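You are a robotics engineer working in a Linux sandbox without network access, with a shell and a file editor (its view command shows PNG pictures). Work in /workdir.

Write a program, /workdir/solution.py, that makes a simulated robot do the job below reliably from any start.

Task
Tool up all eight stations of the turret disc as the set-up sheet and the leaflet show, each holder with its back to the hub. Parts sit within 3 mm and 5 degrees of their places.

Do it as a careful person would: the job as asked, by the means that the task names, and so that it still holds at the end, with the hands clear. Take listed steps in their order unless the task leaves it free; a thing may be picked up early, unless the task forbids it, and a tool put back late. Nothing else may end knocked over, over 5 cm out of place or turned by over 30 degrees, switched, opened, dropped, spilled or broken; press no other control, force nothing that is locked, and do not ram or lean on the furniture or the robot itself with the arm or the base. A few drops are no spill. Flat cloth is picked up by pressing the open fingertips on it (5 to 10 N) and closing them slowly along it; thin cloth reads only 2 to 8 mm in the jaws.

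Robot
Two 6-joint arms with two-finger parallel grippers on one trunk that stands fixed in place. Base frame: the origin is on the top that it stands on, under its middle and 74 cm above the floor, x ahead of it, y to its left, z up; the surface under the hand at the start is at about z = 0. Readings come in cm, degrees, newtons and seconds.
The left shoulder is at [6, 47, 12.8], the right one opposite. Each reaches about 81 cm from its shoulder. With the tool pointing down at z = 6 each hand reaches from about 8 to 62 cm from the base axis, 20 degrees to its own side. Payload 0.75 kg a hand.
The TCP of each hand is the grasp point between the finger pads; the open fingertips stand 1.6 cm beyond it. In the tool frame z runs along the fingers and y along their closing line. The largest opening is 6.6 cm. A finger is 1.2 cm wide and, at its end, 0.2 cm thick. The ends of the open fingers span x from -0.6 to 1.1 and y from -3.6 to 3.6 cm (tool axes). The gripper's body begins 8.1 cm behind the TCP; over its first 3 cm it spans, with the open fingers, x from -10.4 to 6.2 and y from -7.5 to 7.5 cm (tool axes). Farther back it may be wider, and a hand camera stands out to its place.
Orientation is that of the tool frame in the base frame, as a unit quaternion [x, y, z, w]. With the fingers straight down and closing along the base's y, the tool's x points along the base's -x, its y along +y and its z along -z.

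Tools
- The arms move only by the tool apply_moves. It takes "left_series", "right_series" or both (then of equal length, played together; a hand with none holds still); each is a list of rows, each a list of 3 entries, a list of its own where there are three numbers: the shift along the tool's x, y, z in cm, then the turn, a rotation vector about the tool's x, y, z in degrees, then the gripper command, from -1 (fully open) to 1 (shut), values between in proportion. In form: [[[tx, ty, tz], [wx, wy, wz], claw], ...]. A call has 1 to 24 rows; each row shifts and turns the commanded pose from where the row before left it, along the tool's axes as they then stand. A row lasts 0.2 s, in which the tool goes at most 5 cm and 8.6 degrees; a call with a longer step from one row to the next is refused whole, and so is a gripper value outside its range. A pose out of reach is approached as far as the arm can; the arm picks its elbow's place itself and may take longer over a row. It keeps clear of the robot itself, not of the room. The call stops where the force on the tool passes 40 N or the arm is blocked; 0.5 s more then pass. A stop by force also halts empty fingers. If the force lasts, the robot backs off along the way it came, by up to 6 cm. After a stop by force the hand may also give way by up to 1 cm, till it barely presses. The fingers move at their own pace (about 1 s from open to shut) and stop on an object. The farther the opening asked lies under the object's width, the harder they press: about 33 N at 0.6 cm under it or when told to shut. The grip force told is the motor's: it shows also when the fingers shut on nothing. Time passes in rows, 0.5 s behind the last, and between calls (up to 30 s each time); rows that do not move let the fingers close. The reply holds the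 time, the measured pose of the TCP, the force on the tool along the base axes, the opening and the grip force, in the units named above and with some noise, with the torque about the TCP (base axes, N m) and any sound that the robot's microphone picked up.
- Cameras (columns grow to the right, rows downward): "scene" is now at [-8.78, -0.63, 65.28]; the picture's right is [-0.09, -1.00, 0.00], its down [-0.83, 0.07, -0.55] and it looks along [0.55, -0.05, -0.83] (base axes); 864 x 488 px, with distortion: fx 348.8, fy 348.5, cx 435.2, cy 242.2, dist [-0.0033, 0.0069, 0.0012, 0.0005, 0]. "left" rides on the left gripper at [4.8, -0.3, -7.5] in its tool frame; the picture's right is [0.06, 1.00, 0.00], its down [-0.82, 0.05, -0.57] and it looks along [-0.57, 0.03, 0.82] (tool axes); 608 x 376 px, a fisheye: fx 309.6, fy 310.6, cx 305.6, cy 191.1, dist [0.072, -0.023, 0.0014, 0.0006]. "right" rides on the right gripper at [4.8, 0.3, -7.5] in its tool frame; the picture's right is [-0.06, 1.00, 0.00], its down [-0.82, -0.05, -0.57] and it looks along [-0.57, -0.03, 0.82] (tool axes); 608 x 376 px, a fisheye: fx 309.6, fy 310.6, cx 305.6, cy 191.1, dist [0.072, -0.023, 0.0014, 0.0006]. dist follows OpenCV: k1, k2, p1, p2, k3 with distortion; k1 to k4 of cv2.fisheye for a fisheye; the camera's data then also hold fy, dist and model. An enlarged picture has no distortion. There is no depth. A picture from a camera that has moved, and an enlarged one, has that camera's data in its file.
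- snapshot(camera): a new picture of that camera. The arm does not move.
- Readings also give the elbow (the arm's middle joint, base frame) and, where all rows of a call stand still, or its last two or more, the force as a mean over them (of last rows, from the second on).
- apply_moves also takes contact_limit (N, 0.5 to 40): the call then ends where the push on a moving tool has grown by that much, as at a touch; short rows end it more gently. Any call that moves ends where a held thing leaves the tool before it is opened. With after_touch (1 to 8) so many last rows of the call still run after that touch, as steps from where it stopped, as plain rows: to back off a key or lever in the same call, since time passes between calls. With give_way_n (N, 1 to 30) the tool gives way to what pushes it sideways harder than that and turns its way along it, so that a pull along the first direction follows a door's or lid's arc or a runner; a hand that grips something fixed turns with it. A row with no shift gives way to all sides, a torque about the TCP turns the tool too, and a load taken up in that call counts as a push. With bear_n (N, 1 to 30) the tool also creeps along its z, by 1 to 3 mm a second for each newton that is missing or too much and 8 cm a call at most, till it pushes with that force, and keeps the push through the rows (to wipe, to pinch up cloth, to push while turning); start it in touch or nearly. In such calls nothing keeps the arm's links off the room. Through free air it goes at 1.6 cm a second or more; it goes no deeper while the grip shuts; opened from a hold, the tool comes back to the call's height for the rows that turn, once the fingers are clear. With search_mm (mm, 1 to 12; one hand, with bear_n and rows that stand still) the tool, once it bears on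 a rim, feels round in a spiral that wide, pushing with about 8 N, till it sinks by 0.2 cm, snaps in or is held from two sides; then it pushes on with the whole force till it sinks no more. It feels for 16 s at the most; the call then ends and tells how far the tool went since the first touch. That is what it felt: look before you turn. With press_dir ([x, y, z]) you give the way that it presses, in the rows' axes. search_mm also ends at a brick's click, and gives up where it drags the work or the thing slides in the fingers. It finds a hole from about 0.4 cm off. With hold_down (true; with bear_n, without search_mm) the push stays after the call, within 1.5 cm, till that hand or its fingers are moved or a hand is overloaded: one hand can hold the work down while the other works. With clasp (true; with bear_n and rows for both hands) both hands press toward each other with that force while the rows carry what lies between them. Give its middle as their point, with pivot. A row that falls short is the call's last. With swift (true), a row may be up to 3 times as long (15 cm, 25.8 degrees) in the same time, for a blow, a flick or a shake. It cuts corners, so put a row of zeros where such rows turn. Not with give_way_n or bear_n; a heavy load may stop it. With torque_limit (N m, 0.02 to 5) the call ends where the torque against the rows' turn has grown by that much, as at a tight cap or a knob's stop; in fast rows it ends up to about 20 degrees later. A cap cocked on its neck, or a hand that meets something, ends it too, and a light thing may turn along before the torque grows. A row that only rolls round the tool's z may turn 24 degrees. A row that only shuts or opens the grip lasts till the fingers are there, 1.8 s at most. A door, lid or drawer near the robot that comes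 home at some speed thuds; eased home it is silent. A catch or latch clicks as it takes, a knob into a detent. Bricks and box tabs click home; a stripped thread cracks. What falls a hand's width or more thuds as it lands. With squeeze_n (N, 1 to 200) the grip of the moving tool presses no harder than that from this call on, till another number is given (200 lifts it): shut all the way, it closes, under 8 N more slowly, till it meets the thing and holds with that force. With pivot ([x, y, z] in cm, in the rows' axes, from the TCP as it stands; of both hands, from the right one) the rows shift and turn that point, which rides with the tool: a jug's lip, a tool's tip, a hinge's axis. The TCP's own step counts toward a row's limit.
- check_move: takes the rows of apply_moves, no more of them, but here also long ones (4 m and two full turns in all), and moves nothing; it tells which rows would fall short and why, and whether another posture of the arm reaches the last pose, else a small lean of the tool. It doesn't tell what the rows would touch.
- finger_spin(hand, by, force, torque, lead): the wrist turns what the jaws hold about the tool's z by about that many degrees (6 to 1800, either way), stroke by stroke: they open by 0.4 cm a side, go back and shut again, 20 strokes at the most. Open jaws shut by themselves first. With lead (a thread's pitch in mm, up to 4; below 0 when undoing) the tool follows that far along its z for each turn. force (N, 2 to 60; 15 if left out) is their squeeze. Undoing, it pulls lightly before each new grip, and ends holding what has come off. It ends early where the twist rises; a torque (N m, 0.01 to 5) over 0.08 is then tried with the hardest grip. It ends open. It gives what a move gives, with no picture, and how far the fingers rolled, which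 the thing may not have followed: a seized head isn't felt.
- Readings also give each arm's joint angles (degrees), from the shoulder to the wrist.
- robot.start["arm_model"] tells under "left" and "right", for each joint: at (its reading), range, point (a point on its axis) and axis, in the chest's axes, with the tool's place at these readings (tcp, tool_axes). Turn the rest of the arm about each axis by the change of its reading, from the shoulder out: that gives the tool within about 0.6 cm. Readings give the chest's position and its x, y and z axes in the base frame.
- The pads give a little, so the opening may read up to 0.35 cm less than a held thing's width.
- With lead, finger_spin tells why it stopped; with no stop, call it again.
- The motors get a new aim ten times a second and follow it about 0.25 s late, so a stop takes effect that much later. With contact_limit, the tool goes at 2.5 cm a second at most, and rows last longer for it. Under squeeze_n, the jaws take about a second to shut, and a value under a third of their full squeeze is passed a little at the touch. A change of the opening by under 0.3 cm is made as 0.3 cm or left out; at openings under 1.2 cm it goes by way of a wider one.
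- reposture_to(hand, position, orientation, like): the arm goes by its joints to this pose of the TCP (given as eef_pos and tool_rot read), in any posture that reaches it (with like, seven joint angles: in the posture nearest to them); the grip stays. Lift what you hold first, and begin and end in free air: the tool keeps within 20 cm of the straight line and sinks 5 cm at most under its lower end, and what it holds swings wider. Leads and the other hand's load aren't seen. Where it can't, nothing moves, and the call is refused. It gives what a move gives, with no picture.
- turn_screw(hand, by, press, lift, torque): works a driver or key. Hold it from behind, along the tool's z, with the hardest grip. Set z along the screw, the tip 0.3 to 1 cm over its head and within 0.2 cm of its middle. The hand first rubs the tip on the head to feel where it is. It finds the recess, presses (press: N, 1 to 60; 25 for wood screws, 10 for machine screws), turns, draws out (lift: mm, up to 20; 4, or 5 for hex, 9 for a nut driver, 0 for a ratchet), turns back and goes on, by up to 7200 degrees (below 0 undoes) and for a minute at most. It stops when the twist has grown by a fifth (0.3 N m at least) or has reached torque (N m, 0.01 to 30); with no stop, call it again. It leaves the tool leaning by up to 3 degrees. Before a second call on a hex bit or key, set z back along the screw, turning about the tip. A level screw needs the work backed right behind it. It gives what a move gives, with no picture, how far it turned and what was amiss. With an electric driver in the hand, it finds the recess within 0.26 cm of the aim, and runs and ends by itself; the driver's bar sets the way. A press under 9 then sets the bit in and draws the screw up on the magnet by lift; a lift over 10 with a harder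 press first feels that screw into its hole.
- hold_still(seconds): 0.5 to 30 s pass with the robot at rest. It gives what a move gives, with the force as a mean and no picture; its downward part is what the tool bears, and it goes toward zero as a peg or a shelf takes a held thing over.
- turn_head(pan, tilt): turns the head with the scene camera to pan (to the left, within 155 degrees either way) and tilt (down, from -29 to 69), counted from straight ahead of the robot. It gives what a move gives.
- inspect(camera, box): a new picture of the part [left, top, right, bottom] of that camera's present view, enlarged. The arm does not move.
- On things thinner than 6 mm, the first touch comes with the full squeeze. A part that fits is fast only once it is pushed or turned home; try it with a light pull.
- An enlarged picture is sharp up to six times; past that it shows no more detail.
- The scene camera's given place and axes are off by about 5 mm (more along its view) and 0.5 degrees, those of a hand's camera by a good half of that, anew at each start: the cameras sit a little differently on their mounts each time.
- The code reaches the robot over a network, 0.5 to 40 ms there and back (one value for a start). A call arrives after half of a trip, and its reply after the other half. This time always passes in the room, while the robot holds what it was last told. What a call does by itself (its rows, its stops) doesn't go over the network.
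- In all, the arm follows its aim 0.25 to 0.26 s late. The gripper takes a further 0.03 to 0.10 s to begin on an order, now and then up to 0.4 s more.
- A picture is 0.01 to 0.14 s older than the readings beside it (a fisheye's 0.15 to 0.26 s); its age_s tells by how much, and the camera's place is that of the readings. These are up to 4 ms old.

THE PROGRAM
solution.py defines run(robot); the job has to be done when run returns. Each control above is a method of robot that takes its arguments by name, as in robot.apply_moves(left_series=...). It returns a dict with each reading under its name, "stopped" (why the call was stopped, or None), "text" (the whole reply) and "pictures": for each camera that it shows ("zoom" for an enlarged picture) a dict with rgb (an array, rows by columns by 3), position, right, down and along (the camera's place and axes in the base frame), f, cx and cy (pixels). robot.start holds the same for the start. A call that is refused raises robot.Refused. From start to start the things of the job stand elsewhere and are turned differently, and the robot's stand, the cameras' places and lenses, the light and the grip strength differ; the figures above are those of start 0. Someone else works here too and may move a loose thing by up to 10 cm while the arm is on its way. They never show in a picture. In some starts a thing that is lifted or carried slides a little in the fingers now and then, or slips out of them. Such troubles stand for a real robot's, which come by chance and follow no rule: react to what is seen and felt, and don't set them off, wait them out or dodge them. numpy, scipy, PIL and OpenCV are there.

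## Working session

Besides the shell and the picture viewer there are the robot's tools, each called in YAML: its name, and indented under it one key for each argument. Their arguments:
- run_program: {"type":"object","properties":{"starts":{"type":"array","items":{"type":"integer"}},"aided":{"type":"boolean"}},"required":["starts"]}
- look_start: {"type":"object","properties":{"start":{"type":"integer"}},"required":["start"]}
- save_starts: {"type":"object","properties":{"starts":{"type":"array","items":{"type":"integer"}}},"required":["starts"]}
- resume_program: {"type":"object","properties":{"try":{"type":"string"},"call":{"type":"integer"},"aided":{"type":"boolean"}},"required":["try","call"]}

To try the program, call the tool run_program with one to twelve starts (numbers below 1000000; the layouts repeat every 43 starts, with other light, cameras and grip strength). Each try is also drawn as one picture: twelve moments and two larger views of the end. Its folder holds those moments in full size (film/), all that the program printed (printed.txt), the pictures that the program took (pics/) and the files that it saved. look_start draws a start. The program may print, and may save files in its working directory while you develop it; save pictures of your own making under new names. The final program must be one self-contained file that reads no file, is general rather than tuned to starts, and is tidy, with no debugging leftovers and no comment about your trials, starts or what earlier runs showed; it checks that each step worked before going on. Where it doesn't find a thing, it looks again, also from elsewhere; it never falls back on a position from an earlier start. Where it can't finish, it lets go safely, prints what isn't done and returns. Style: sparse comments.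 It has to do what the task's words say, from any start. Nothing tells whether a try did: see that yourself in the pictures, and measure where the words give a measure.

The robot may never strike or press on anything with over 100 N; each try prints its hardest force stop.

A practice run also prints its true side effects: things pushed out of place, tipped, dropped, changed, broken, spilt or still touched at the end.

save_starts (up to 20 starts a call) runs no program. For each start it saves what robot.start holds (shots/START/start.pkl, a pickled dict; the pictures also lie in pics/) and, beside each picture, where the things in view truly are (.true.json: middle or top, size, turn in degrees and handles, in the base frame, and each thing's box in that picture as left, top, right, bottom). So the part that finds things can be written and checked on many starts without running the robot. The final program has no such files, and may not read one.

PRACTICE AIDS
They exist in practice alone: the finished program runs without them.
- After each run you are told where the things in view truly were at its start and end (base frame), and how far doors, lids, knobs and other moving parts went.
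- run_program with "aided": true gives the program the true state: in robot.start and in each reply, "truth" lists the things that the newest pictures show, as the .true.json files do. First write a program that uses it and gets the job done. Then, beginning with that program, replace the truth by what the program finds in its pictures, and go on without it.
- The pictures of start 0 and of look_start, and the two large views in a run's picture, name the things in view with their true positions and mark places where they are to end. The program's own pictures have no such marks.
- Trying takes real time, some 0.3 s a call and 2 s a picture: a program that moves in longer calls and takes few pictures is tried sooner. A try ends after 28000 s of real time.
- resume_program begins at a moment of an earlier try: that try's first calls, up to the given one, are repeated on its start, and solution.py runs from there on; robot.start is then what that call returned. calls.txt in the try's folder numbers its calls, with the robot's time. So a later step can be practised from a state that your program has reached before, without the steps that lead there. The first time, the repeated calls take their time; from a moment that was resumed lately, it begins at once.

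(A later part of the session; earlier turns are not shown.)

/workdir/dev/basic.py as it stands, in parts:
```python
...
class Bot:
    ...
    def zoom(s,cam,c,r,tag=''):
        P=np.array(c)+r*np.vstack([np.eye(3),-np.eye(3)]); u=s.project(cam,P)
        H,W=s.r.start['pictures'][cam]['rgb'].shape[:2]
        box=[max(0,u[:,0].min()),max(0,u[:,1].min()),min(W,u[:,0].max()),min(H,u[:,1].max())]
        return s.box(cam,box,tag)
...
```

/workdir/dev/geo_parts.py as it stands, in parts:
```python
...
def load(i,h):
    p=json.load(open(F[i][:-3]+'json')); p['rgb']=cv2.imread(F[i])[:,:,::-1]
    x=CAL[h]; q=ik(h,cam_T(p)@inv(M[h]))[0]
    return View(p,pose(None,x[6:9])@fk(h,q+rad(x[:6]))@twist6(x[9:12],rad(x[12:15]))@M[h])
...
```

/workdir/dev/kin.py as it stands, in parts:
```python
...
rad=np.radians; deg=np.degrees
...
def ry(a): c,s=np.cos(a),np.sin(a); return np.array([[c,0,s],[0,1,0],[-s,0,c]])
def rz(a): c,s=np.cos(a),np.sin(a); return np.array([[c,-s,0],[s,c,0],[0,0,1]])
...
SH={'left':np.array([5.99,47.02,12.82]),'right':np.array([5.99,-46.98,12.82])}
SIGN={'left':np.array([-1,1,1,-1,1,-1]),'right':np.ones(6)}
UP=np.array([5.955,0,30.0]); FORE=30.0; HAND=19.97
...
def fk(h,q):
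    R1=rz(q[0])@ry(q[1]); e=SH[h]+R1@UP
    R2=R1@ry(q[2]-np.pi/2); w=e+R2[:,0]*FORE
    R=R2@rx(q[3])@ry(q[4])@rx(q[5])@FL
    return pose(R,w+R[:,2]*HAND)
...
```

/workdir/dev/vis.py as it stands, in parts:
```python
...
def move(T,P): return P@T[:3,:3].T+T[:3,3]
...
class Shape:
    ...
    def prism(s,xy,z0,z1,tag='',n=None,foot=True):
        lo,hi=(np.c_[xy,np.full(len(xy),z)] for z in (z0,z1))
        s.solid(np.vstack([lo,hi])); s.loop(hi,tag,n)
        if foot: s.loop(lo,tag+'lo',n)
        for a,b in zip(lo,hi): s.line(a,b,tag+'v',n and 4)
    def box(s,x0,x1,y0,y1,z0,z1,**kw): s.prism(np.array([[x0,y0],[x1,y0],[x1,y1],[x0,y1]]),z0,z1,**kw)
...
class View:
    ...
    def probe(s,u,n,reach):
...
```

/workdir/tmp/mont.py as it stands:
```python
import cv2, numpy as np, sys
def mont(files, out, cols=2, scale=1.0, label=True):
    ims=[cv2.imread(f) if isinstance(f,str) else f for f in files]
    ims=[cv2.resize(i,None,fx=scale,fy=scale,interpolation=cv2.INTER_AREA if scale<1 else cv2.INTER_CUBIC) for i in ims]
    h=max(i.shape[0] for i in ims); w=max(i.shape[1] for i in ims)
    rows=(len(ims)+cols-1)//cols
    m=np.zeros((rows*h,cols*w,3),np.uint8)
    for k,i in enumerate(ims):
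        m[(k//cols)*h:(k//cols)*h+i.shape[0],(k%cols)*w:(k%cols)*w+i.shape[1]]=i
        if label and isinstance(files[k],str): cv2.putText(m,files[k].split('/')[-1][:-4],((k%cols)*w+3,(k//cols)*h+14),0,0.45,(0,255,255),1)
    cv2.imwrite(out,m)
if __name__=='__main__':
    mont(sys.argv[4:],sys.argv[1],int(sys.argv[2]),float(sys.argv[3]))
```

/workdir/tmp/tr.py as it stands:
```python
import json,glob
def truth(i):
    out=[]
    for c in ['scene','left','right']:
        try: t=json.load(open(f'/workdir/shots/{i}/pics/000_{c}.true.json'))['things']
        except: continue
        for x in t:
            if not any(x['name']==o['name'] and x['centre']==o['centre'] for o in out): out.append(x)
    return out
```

View /workdir/tmp/a.png

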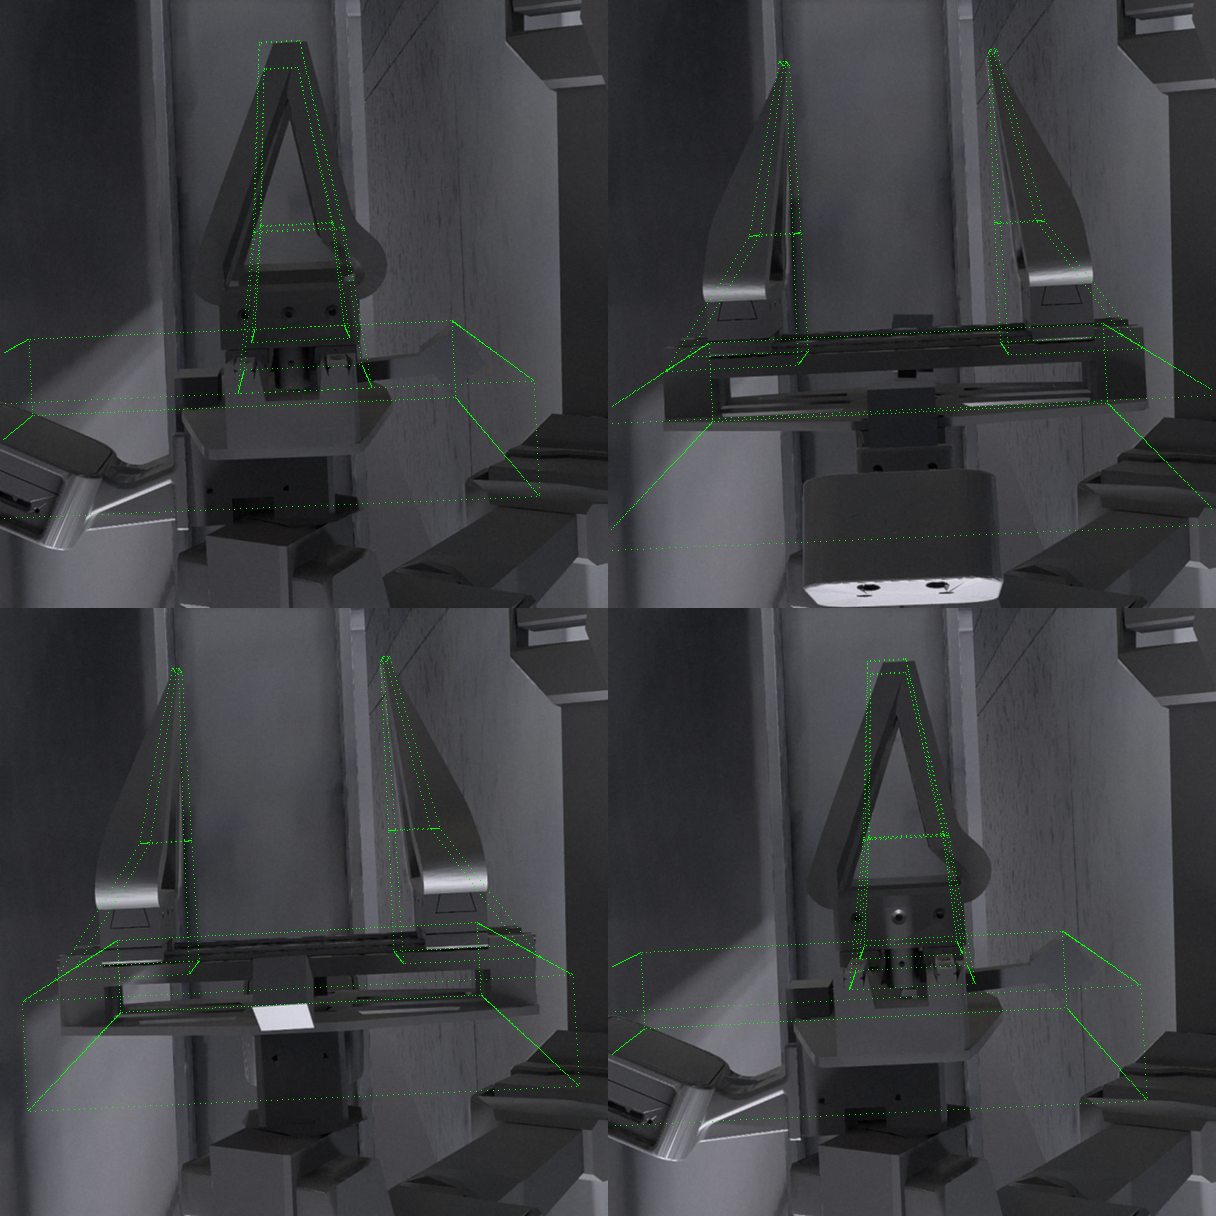

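```bash
cd /workdir/dev; cat > /tmp/pb.py <<'E'
import sys; sys.path[:0]=['/workdir/dev','/workdir/tmp']
from vis import *
import pickle,re
np.set_printoptions(precision=1,suppress=True,linewidth=200)
o=pickle.load(open('/workdir/runs/012_start0/probe.pkl','rb'))
s=Shape(0.7)
for k in (1,-1): s.prism(np.array([[-.6,3.3*k],[.6,3.3*k],[.6,3.5*k],[-.6,3.5*k]]),-2,1.6); s.box(-2.7,3,3.3*k,5.9*k,-8,-4)
s.box(-3.3,3.3,-7.6,7.6,-11.3,-8); s.box(2.5,6.3,-1.3,1.3,-9.6,-7); s.box(-10.5,-2,-2.5,2.5,-15,-9.5); s.box(-3.3,3.3,-3.3,3.3,-21,-11)
P=s.P
def seg(X,a,b):
    t=np.clip((X-a)@(b-a)/((b-a)@(b-a)),0,1); return np.linalg.norm(X-a-t[:,None]*(b-a),axis=1).min()
def feat(q):
    T=fk('left',q); X=move(T,P); sh=SH['left']; e=sh+rz(q[0])@ry(q[1])@UP; w=T[:3,3]-T[:3,2]*HAND
    return np.r_[seg(X,np.r_[sh[:2],0],sh),seg(X,sh,e),seg(X[P[:,2]>-15.1],e,w+(e-w)*.15),seg(X,np.zeros(3),np.array([0,0,60.])),deg(q[[0,1,2,4]]),T[:3,3]]
good=[];bad=[]
for q1,q0,t in o:
    m=re.search(r'short: row (\d+)',t); k=int(m.group(1)) if m else 13
    for i in range(1,k): good.append(feat(q0+(q1-q0)*i/12))
    if m: bad.append(np.r_[feat(q0+(q1-q0)*k/12),float(re.search(r'short by ([\d.]+) cm',t).group(1)),'body' in t])
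good=np.array(good); bad=np.array(bad)
print('good min',good.min(0),good.max(0)); print(np.percentile(good,[.2,1,3],axis=0))
bad=bad[np.argsort(bad[:,3])]
print(bad[::3])
E
python3 /tmp/pb.py
```

```text
good min [  3.3   3.3   1.8   6.5 -76.8 -84.6  22.3  16.7   1.7  -9.7   3.1] [ 53.8  27.5   9.5  65.2  63.5  43.3 174.  121.4  54.7  65.1  34.8]
[[  6.1   5.7   2.8   8.8 -76.2 -58.7  37.8  30.6   6.   -4.1   4.3]
 [  8.9   8.7   3.3  12.8 -74.5 -43.5  54.7  45.3  10.5   2.5   6.5]
 [ 11.8  11.4   3.8  16.7 -70.6 -34.5  68.   56.6  15.    8.2   8.9]]
[[ 37.2  23.4   5.4   0.9 -83.3  22.4  78.8  90.9  11.6   5.2  13.    5.2   1. ]
 [ 43.5  22.9   5.1   1.7 -81.2  27.2  58.3  93.1  10.6  -2.2  19.4   4.2   1. ]
 [ 37.   25.8   6.    4.6 -84.7  14.4  86.6  81.7  12.4   5.7  14.9   5.9   1. ]
 [ 36.3  26.4   6.9   5.3 -82.3   0.4  91.   76.1   8.3   6.4  22.8   4.3   1. ]
 [ 28.6  24.8   7.3   6.1 -81.3   6.1 113.2  61.4  11.9  12.5   7.4   3.1   1. ]
 [ 36.   21.8   3.6   6.2 -78.5  22.7  74.  110.7  10.9   9.5  17.2   1.4   1. ]
 [ 39.1  22.    4.3   7.  -83.9  27.7  73.   98.5  22.    5.7  15.9   5.2   1. ]
 [ 30.1  21.3   4.3   7.2 -86.2   7.3  88.8 110.5  15.1  16.8  22.2   4.7   1. ]
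 [ 41.2  25.6   6.8   7.5 -84.1   9.5  81.2  68.7  18.5   0.2  24.    6.2   1. ]
 [ 47.1  23.5   5.3   7.7 -80.9  29.   48.7  90.   24.4  -3.4  25.7   4.    1. ]
 [ 39.7  24.5   4.8   8.2 -82.   16.7  73.2  94.1  21.5   5.8  22.5   3.9   1. ]
 [ 24.7  22.7   6.3   8.6 -81.3  11.2 115.   77.8   4.6  18.2   5.8   3.1   1. ]
 [ 48.7  24.6   5.6   8.8 -82.9  34.3  44.5  95.8  23.   -3.8  23.2   5.6   1. ]
 [ 43.7  21.7   4.1   9.3 -81.8  36.4  54.8 100.5  20.7   0.1  14.9   4.2   1. ]
 [ 42.5  23.9   4.9   9.4 -80.2  29.6  64.9  91.7  15.8   0.3  13.8   3.1   1. ]
 [ 32.6  21.4   4.8  10.2 -77.3   8.5  82.4 112.1  13.9  15.5  22.8   0.6   1. ]
 [ 30.   25.1   7.2  10.5 -80.3   1.5 105.1  69.8  12.2  10.8  14.1   2.6   1. ]
 [ 25.2  21.    4.2  11.  -86.3  -9.9 102.3 104.9  15.4  22.8  24.7   3.7   1. ]
 [ 20.8  18.8   9.5  11.2 -78.9  -6.  142.2  14.5   8.2  11.    6.6   1.    1. ]
 [ 25.9  23.2   6.4  11.3 -77.3 -13.5 113.4  76.7  10.2  17.7  18.4   0.6   1. ]
 [ 28.2  23.7   5.9  11.6 -77.3 -19.1 106.6  84.3   6.5  17.8  25.6   0.5   1. ]
 [ 34.2  24.3   5.9  11.9 -78.2  -8.7  88.9  85.6  16.4  12.7  29.4   1.3   1. ]
 [ 34.6  23.1   5.   12.1 -79.2   8.3  87.6 102.7  22.6  15.6  22.6   1.5   1. ]
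 [ 17.9  16.7   6.   12.6 -82.   -9.4 125.9  79.7   6.6  24.6  10.9   2.8   1. ]
 [ 42.1  26.6   8.2  13.3 -77.4   1.   90.   46.7  27.6   0.6  32.5   1.    1. ]
 [ 23.8  19.3   4.5  13.6 -78.3 -12.3 103.  106.3   4.1  22.5  25.2   1.1   1. ]
 [ 20.5  18.4   6.1  13.7 -83.    0.4 119.3  85.4  14.9  23.7  10.6   2.7   1. ]
 [ 18.1  17.6   5.1  14.1 -85.8 -17.  120.6  94.1   9.7  27.2  17.3   3.8   1. ]
 [ 23.6  21.1   6.4  14.4 -77.2 -10.3 118.8  72.4  21.7  20.4  16.3   0.4   1. ]
 [ 25.7  20.9   4.8  15.2 -82.  -12.4 104.5  93.4  10.4  19.9  22.4   2.9   1. ]
 [ 29.4  26.1   7.5  15.4 -79.1 -21.6 109.7  67.7  15.9  15.7  26.1   1.6   1. ]
 [ 20.6  19.2   6.7  15.9 -83.7   2.  130.4  68.1  21.9  22.7   7.8   2.9   1. ]
 [ 19.6  18.    6.4  16.7 -81.5 -20.9 123.7  76.    9.7  22.8  16.4   2.5   1. ]
 [ 14.7  14.7   7.9  16.8 -83.4 -20.5 141.   59.5   8.1  26.2   7.8   3.6   1. ]
 [ 18.9  18.5   8.1  17.2 -80.  -40.  134.3  48.4   7.5  19.5  21.8   2.    1. ]
 [ 27.4  21.    3.5  17.8 -77.8 -17.2  94.8 106.4  13.5  23.4  29.9   0.9   1. ]
 [ 11.8  11.9   8.1  18.5 -81.  -15.3 150.7  52.1   2.7  29.1   3.    2.4   1. ]
 [ 24.3  20.1   7.1  18.7 -82.8 -30.1 116.7  63.7  15.4  18.1  27.1   3.3   1. ]
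 [ 19.9  17.8   4.6  19.1 -82.9 -26.2 112.5  98.2   6.3  26.4  24.5   3.1   1. ]
 [ 16.1  15.5   5.5  19.5 -83.1 -29.4 128.1  89.2  15.5  30.4  19.    2.    1. ]
 [ 10.8  10.8   6.7  19.8 -79.  -24.7 144.4  73.    4.9  31.8   8.6   1.2   1. ]
 [ 11.2  11.2   4.4  21.5 -85.6 -25.4 132.2  98.7  13.5  34.6  16.8   2.4   1. ]
 [ 19.4  17.5   6.1  22.  -80.4 -24.2 126.1  78.6  17.4  26.   18.    1.4   1. ]
 [ 18.8  17.4   6.7  22.6 -78.5 -39.2 126.8  72.9  14.1  25.9  22.7   1.1   1. ]
 [  7.2   7.2   7.2  24.6 -62.3 -36.1 153.4  64.5   7.7  32.7   7.5   0.7   1. ]
 [  5.1   5.1   4.9  27.8 -79.5  -8.7 154.4 103.   23.2  43.3  16.2   0.1   1. ]
 [  5.8   5.8   7.5  29.  -50.2 -46.5 154.2  64.   13.2  35.1   9.    1.5   1. ]
 [  5.    4.8   5.1  32.3 -63.7 -37.5 149.5  93.2  16.1  44.9  12.5   0.5   1. ]
 [  9.7  10.6   5.1  33.3 -44.2  -2.1 137.2  88.3  18.2  41.4   7.6   1.8   1. ]
 [  9.1   9.2   7.1  36.9 -21.  -14.3 145.9  71.6  19.4  45.5   5.3   1.6   1. ]
 [  8.8   8.1   8.8  38.8  -0.6 -23.8 166.   40.7  25.   34.    5.5   0.7   1. ]
 [  9.7   9.6   5.8  41.1  -8.9 -13.1 141.2  81.6  18.3  42.8   7.6   1.3   1. ]
 [  2.2   2.2   7.4  42.5  15.8 -70.8 158.7  57.3  21.3  48.   13.3   0.5   1. ]
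 [  7.8   7.8   7.6  46.4  10.2 -30.  153.6  58.6  19.7  55.2   6.    1.3   1. ]
 [  8.3   8.2   7.3  51.2  41.8 -36.6 148.7  67.7  17.6  56.2   9.2   0.6   1. ]
 [ 18.5  17.5   6.7  64.4  66.3  -2.7 128.2  73.6  22.5  65.3   8.1   0.3   1. ]]
```

```bash
cd /workdir/dev; cat >> /tmp/pb.py <<'E'
print('----')
def feat2(q):
    T=fk('left',q); sh=SH['left']; out=[]
    for Q in (P[(P[:,2]>-8.05)&(P[:,0]<3.1)],P[(np.abs(P[:,0])<3.4)&(P[:,2]<-8.05)],P[P[:,0]<-3.4],P[P[:,0]>3.4]):
        X=move(T,Q); r=np.linalg.norm(X[:,:2]-sh[:2],axis=1); i=(r+np.maximum(X[:,2]-14,0)).argmin(); out+=[r[i],X[i,2]]
    return np.r_[out,deg(q[[0,2,4]])]
G=[];B=[]
for q1,q0,t in o:
    m=re.search(r'short: row (\d+)',t); k=int(m.group(1)) if m else 13
    G.append(feat2(q0+(q1-q0)*(k-1)/12))
    if m and -76<deg(q0+(q1-q0)*k/12)[0]: B.append(np.r_[feat2(q0+(q1-q0)*k/12),float(re.search(r'short by ([\d.]+) cm',t).group(1))])
G=np.array(G);B=np.array(B); print(B[np.argsort(B[:,0])]); print(G[np.argsort(G[:,0])][:12]); print(G[np.argsort(G[:,4])][:4])
from tr import truth
near=[]
for i in range(43):
    for t in truth(i):
        if t['name'][:3] in('bla','sil','red','bra'):
            c=np.array(t['centre']); h='left' if c[1]>0 else 'right'; d=c[:2]-SH[h][:2]
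            near.append((np.hypot(*d),abs(deg(np.arctan2(d[1],d[0]))),i,t['name'][:5],c[:2].tolist(),t['tilt']))
near.sort(); print([(round(a,1),round(b),i,n,c,t) for a,b,i,n,c,t in near[:10]])
near.sort(key=lambda x:-x[1]); print([(round(a,1),round(b),i,n,c,t) for a,b,i,n,c,t in near[:10]])
E
python3 /tmp/pb.py | sed -n '/----/,$p' | sed 's/np.float64//g'
```

```text
----
[[  3.7  13.8   3.6  14.3   8.4  16.4  11.9  13.7 -12.9 158.8  61.4   2.5]
 [  3.8  16.1   3.5  19.8   9.8  22.9   9.   15.7 -63.7 149.5  93.2   0.5]
 [  4.6  11.8   3.8  14.1   8.6  16.9  11.1  12.4  31.4 162.9  77.6   1.8]
 [  5.   16.3   5.9  16.4  10.5  18.4  11.9  16.7 -48.  153.7  65.2   1.2]
 [  5.1  15.6   5.3  15.9  11.2  18.4  11.6  15.3 -50.2 154.2  64.    1.5]
 [  5.1  15.9   0.8  21.8   9.7  19.3   6.9  23.6 -51.1 150.6 108.2   0.8]
 [  6.   13.6   6.1  13.7  11.2  12.3  13.5  14.7  48.2 152.6  79.8   2.2]
 [  6.1  13.6   7.8  14.1  12.4  14.1  10.7  17.4 -30.2 151.6  85.4   0.9]
 [  6.2  13.3   4.4  16.5   9.5  17.7  12.9  14.8  -8.8 153.4  67.9   2.6]
 [  6.4  12.7   6.2  13.1  10.2  13.2  15.5  12.   -4.5 155.4  56.9   2.6]
 [  6.5  12.    6.3  12.5   7.8   7.9  15.6  10.9  43.4 156.7  66.1   2.9]
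 [  6.9   8.4   7.1  12.4  14.8  12.8   6.7  11.9 -55.3 158.4  59.    3.3]
 [  7.8  13.2   8.2  12.8  13.3  14.   14.7  13.7  10.2 153.6  58.6   1.3]
 [  7.9  13.4   6.5  15.9  15.   17.8   9.5  13.5 -62.3 153.4  64.5   0.7]
 [  8.   13.4   8.4  18.   13.5  16.7  14.8  14.6 -49.8 144.8  79.3   2. ]
 [  8.   12.5   7.8  16.6  16.4  14.8  12.1  14.8 -16.  147.3  72.4   2. ]
 [  8.1  12.    6.   21.4  12.   22.9  11.9  18.2  69.3 143.8  86.6   1.8]
 [  8.5   3.1  11.   14.    4.2  17.5  15.9   9.5  56.5 151.5  73.7   2.1]
 [  8.8  13.2   7.2  17.7  13.4  18.5  13.5  16.4  41.8 148.7  67.7   0.6]
 [  9.1  10.9   9.3  15.4  14.6  14.1  15.9  12.7 -21.  145.9  71.6   1.6]
 [  9.6   5.1  10.7  16.2  18.6  12.6  13.7  13.5 -28.2 142.1  76.1   2.5]
 [  9.6  14.2  10.2  19.1  18.5  16.4  12.7  15.3  -8.9 141.2  81.6   1.3]
 [  9.7   7.8  12.5  17.8  16.   17.5  18.4  10.6 -44.2 137.2  88.3   1.8]
 [  9.9  11.1  11.   16.1   4.2  17.9  16.8  11.9  -5.  150.4  71.3   1.7]
 [ 10.3  11.2   9.6  15.9  14.9  15.9  16.8  12.5 -45.5 145.6  66.7   0.8]
 [ 10.5  14.6   5.9  20.    0.8  14.9  13.9  21.   15.8 158.7  57.3   0.5]
 [ 11.3   6.7  16.1   7.2  21.5   8.2  13.6  13.9  67.3 136.1 102.6   0.5]
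 [ 11.6   6.4   9.5   8.6  14.7  12.9  14.7  12.6  -0.6 166.   40.7   0.7]
 [ 19.   12.6  18.2  16.5  25.1  18.6  23.6  12.4  66.3 128.2  73.6   0.3]]
[[  4.6  15.3   5.   15.4   9.   20.1  11.   17.4  57.6 157.7  61.5]
 [  5.8  16.1   4.   20.5   9.1  21.7  12.2  19.2 -20.8 147.3  78.5]
 [  6.   18.3   3.2  23.3  11.6  21.7   7.5  24.9 -46.5 144.4 107.6]
 [  6.   13.7   6.4  12.8  10.5  19.2  12.6  12.6  28.8 156.1  79.6]
 [  6.7  15.5   6.8  19.6   1.6  20.6  13.1  19.2 -71.  150.7  78.6]
 [  6.9  16.1   6.7  16.4  13.5  19.7  13.2  16.6  34.5 152.   58.2]
 [  7.1  15.9   4.4  20.8   9.2  22.7  13.1  18.  -60.9 146.8  83.1]
 [  7.1  14.1   7.4  18.4  13.3  20.1   4.   16.7 -14.4 153.4  75.2]
 [  7.4  16.7   5.7  20.9  12.1  24.1   5.6  17.9  20.  150.9  79.5]
 [  7.5  13.4   7.2  13.8  15.1  15.9  12.7  15.2  36.6 155.6  55.6]
 [  7.9   9.7   5.   11.2   5.6  17.3   9.9  16.1  -9.6 174.   35.6]
 [  8.1  29.9   4.8  30.5   3.3  39.7   9.3  30.5  50.2 139.3 119.4]]
[[  9.5  14.   10.   16.8   1.2  19.1  15.4  18.8  63.  151.1  78.6]
 [  6.7  15.5   6.8  19.6   1.6  20.6  13.1  19.2 -71.  150.7  78.6]
 [ 11.4  11.1  12.7  18.5   2.3  23.6  16.2  19.6 -73.3 144.3  89.5]
 [  8.1  29.9   4.8  30.5   3.3  39.7   9.3  30.5  50.2 139.3 119.4]]
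[((13.9), 91, 19, 'silve', [5.7, 33.1], 0), ((14.1), 81, 0, 'silve', [8.1, 33.1], 0), ((14.3), 48, 15, 'silve', [15.5, 36.4], 0), ((14.7), 42, 3, 'brass', [17.0, -37.2], 0), ((14.9), 77, 14, 'silve', [9.4, 32.5], 0), ((15.5), 29, 24, 'black', [19.5, 39.4], 90), ((15.6), 13, 18, 'red s', [21.2, -50.6], 0), ((15.9), 42, 10, 'silve', [17.8, 36.4], 90), ((15.9), 79, 8, 'black', [8.9, 31.4], 90), ((16.1), 78, 27, 'red s', [9.4, -31.2], 0)]
[((18.4), 98, 32, 'silve', [3.4, 28.8], 0), ((19.2), 98, 16, 'silve', [3.4, 28.0], 0), ((28.0), 94, 2, 'silve', [4.1, 19.1], 0), ((27.2), 93, 0, 'brass', [4.5, -19.8], 0), ((17.3), 93, 41, 'black', [5.2, 29.7], 90), ((16.6), 92, 31, 'black', [5.4, 30.4], 90), ((13.9), 91, 19, 'silve', [5.7, 33.1], 0), ((16.6), 91, 9, 'red s', [5.7, -30.4], 0), ((24.1), 90, 22, 'black', [5.8, 22.9], 90), ((36.0), 90, 2, 'black', [6.1, 11.0], 90)]
```

```bash
cd /workdir/dev; python3 - <<'E'
from kin import *
import pickle,glob,json
np.set_printoptions(precision=3,suppress=True,linewidth=200)
d=pickle.load(open('../shots/0/start.pkl','rb')); print(d['arm_model']['left']); print([k for k in d])
C=[];E=[];Q=[]
for i in list(range(50)):
    d=pickle.load(open(f'../shots/{i}/start.pkl','rb')); C.append(np.r_[d['chest position'],np.ravel(d['chest axes'])[[1,2,5]]])
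    for h in SH:
        q=rad(np.delete(d[h+'_joint angles'],2))*SIGN[h]; E.append(fk(h,q)[:3,3]-d[h+'_eef_pos']); Q.append(np.r_[deg(q)*([1,1,1,1,1,1] if h=='left' else [-1,1,1,-1,1,-1]),d[h+'_eef_pos'][0],abs(d[h+'_eef_pos'][1]),d[h+'_eef_pos'][2]])
print(np.min(C,0),np.max(C,0)); print(np.mean(E,0),np.std(E,0)); print(np.min(Q,0),np.max(Q,0))
print(open(sorted(glob.glob('../runs/012_start0/pics/*zoom.json'))[0]).read())
E
python3 ../tmp/mont.py ../tmp/a.png 5 0.5 $(for i in 1 2 3 4 5 6 7 8 9 10; do echo ../shots/$i/pics/000_left.png ../shots/$((i+10))/pics/000_right.png; done)
```

```text
{'at': [-0.16, -2.75, 0.0, 81.72, 0.08, 101.79, -0.12], 'range': [[-175.0, 175.0], [-104.0, 70.0], [0.0, 0.0], [2.0, 178.0], [-175.0, 175.0], [-105.0, 126.0], [-175.0, 175.0]], 'point': [[6.0, 47.0, -4.8], [6.0, 47.0, 0.0], [6.0, 47.0, 0.0], [10.51, 47.01, 30.25], [30.14, 47.07, 34.08], [39.95, 47.09, 35.99], [39.81, 47.08, 25.52]], 'axis': [[0.0, 0.0, -1.0], [-0.0028, 1.0, 0.0], [0.0, 0.0, 0.0], [-0.0028, 1.0, 0.0], [-0.9815, -0.0027, -0.1913], [-0.0025, 1.0, -0.0013], [0.0133, 0.0014, 0.9999]], 'slides': [False, False, False, False, False, False, False], 'tcp': [39.7, 47.07, 16.02], 'tool_axes': [[-0.9999, -0.0011, 0.0125], [-0.0011, 1.0, -0.0014], [-0.0125, -0.0014, -0.9999]]}
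['stopped', 'text', 'time_s', 'left_eef_pos', 'left_tool_rot', 'left_wrist_force', 'left_moment', 'left_finger_gap', 'left_grasp_force', 'left_joint angles', 'left_elbow', 'right_eef_pos', 'right_tool_rot', 'right_wrist_force', 'right_moment', 'right_finger_gap', 'right_grasp_force', 'right_joint angles', 'right_elbow', 'chest position', 'chest axes', 'head pan, tilt', 'pictures', 'arm_model']
[-0.02 -0.02 12.77 -0.    0.    0.  ] [ 0.02  0.03 12.83  0.    0.    0.  ]
[-0.018  0.024  0.023] [0.022 0.022 0.027]
[-63.5  -25.    18.6   -0.2   85.4  -63.2   25.39   1.13  20.31] [  0.2   43.9  101.7    0.2  118.6    0.2   41.15  47.12  33.47]
{"position": [25.13, -22.75, 24.57], "right": [-0.9966, -0.0328, -0.0764], "down": [-0.077, 0.0185, 0.9968], "along": [-0.0313, 0.9993, -0.021], "f": 1147.5, "cx": 261.8, "cy": 192.6, "age_s": 0.154}
```

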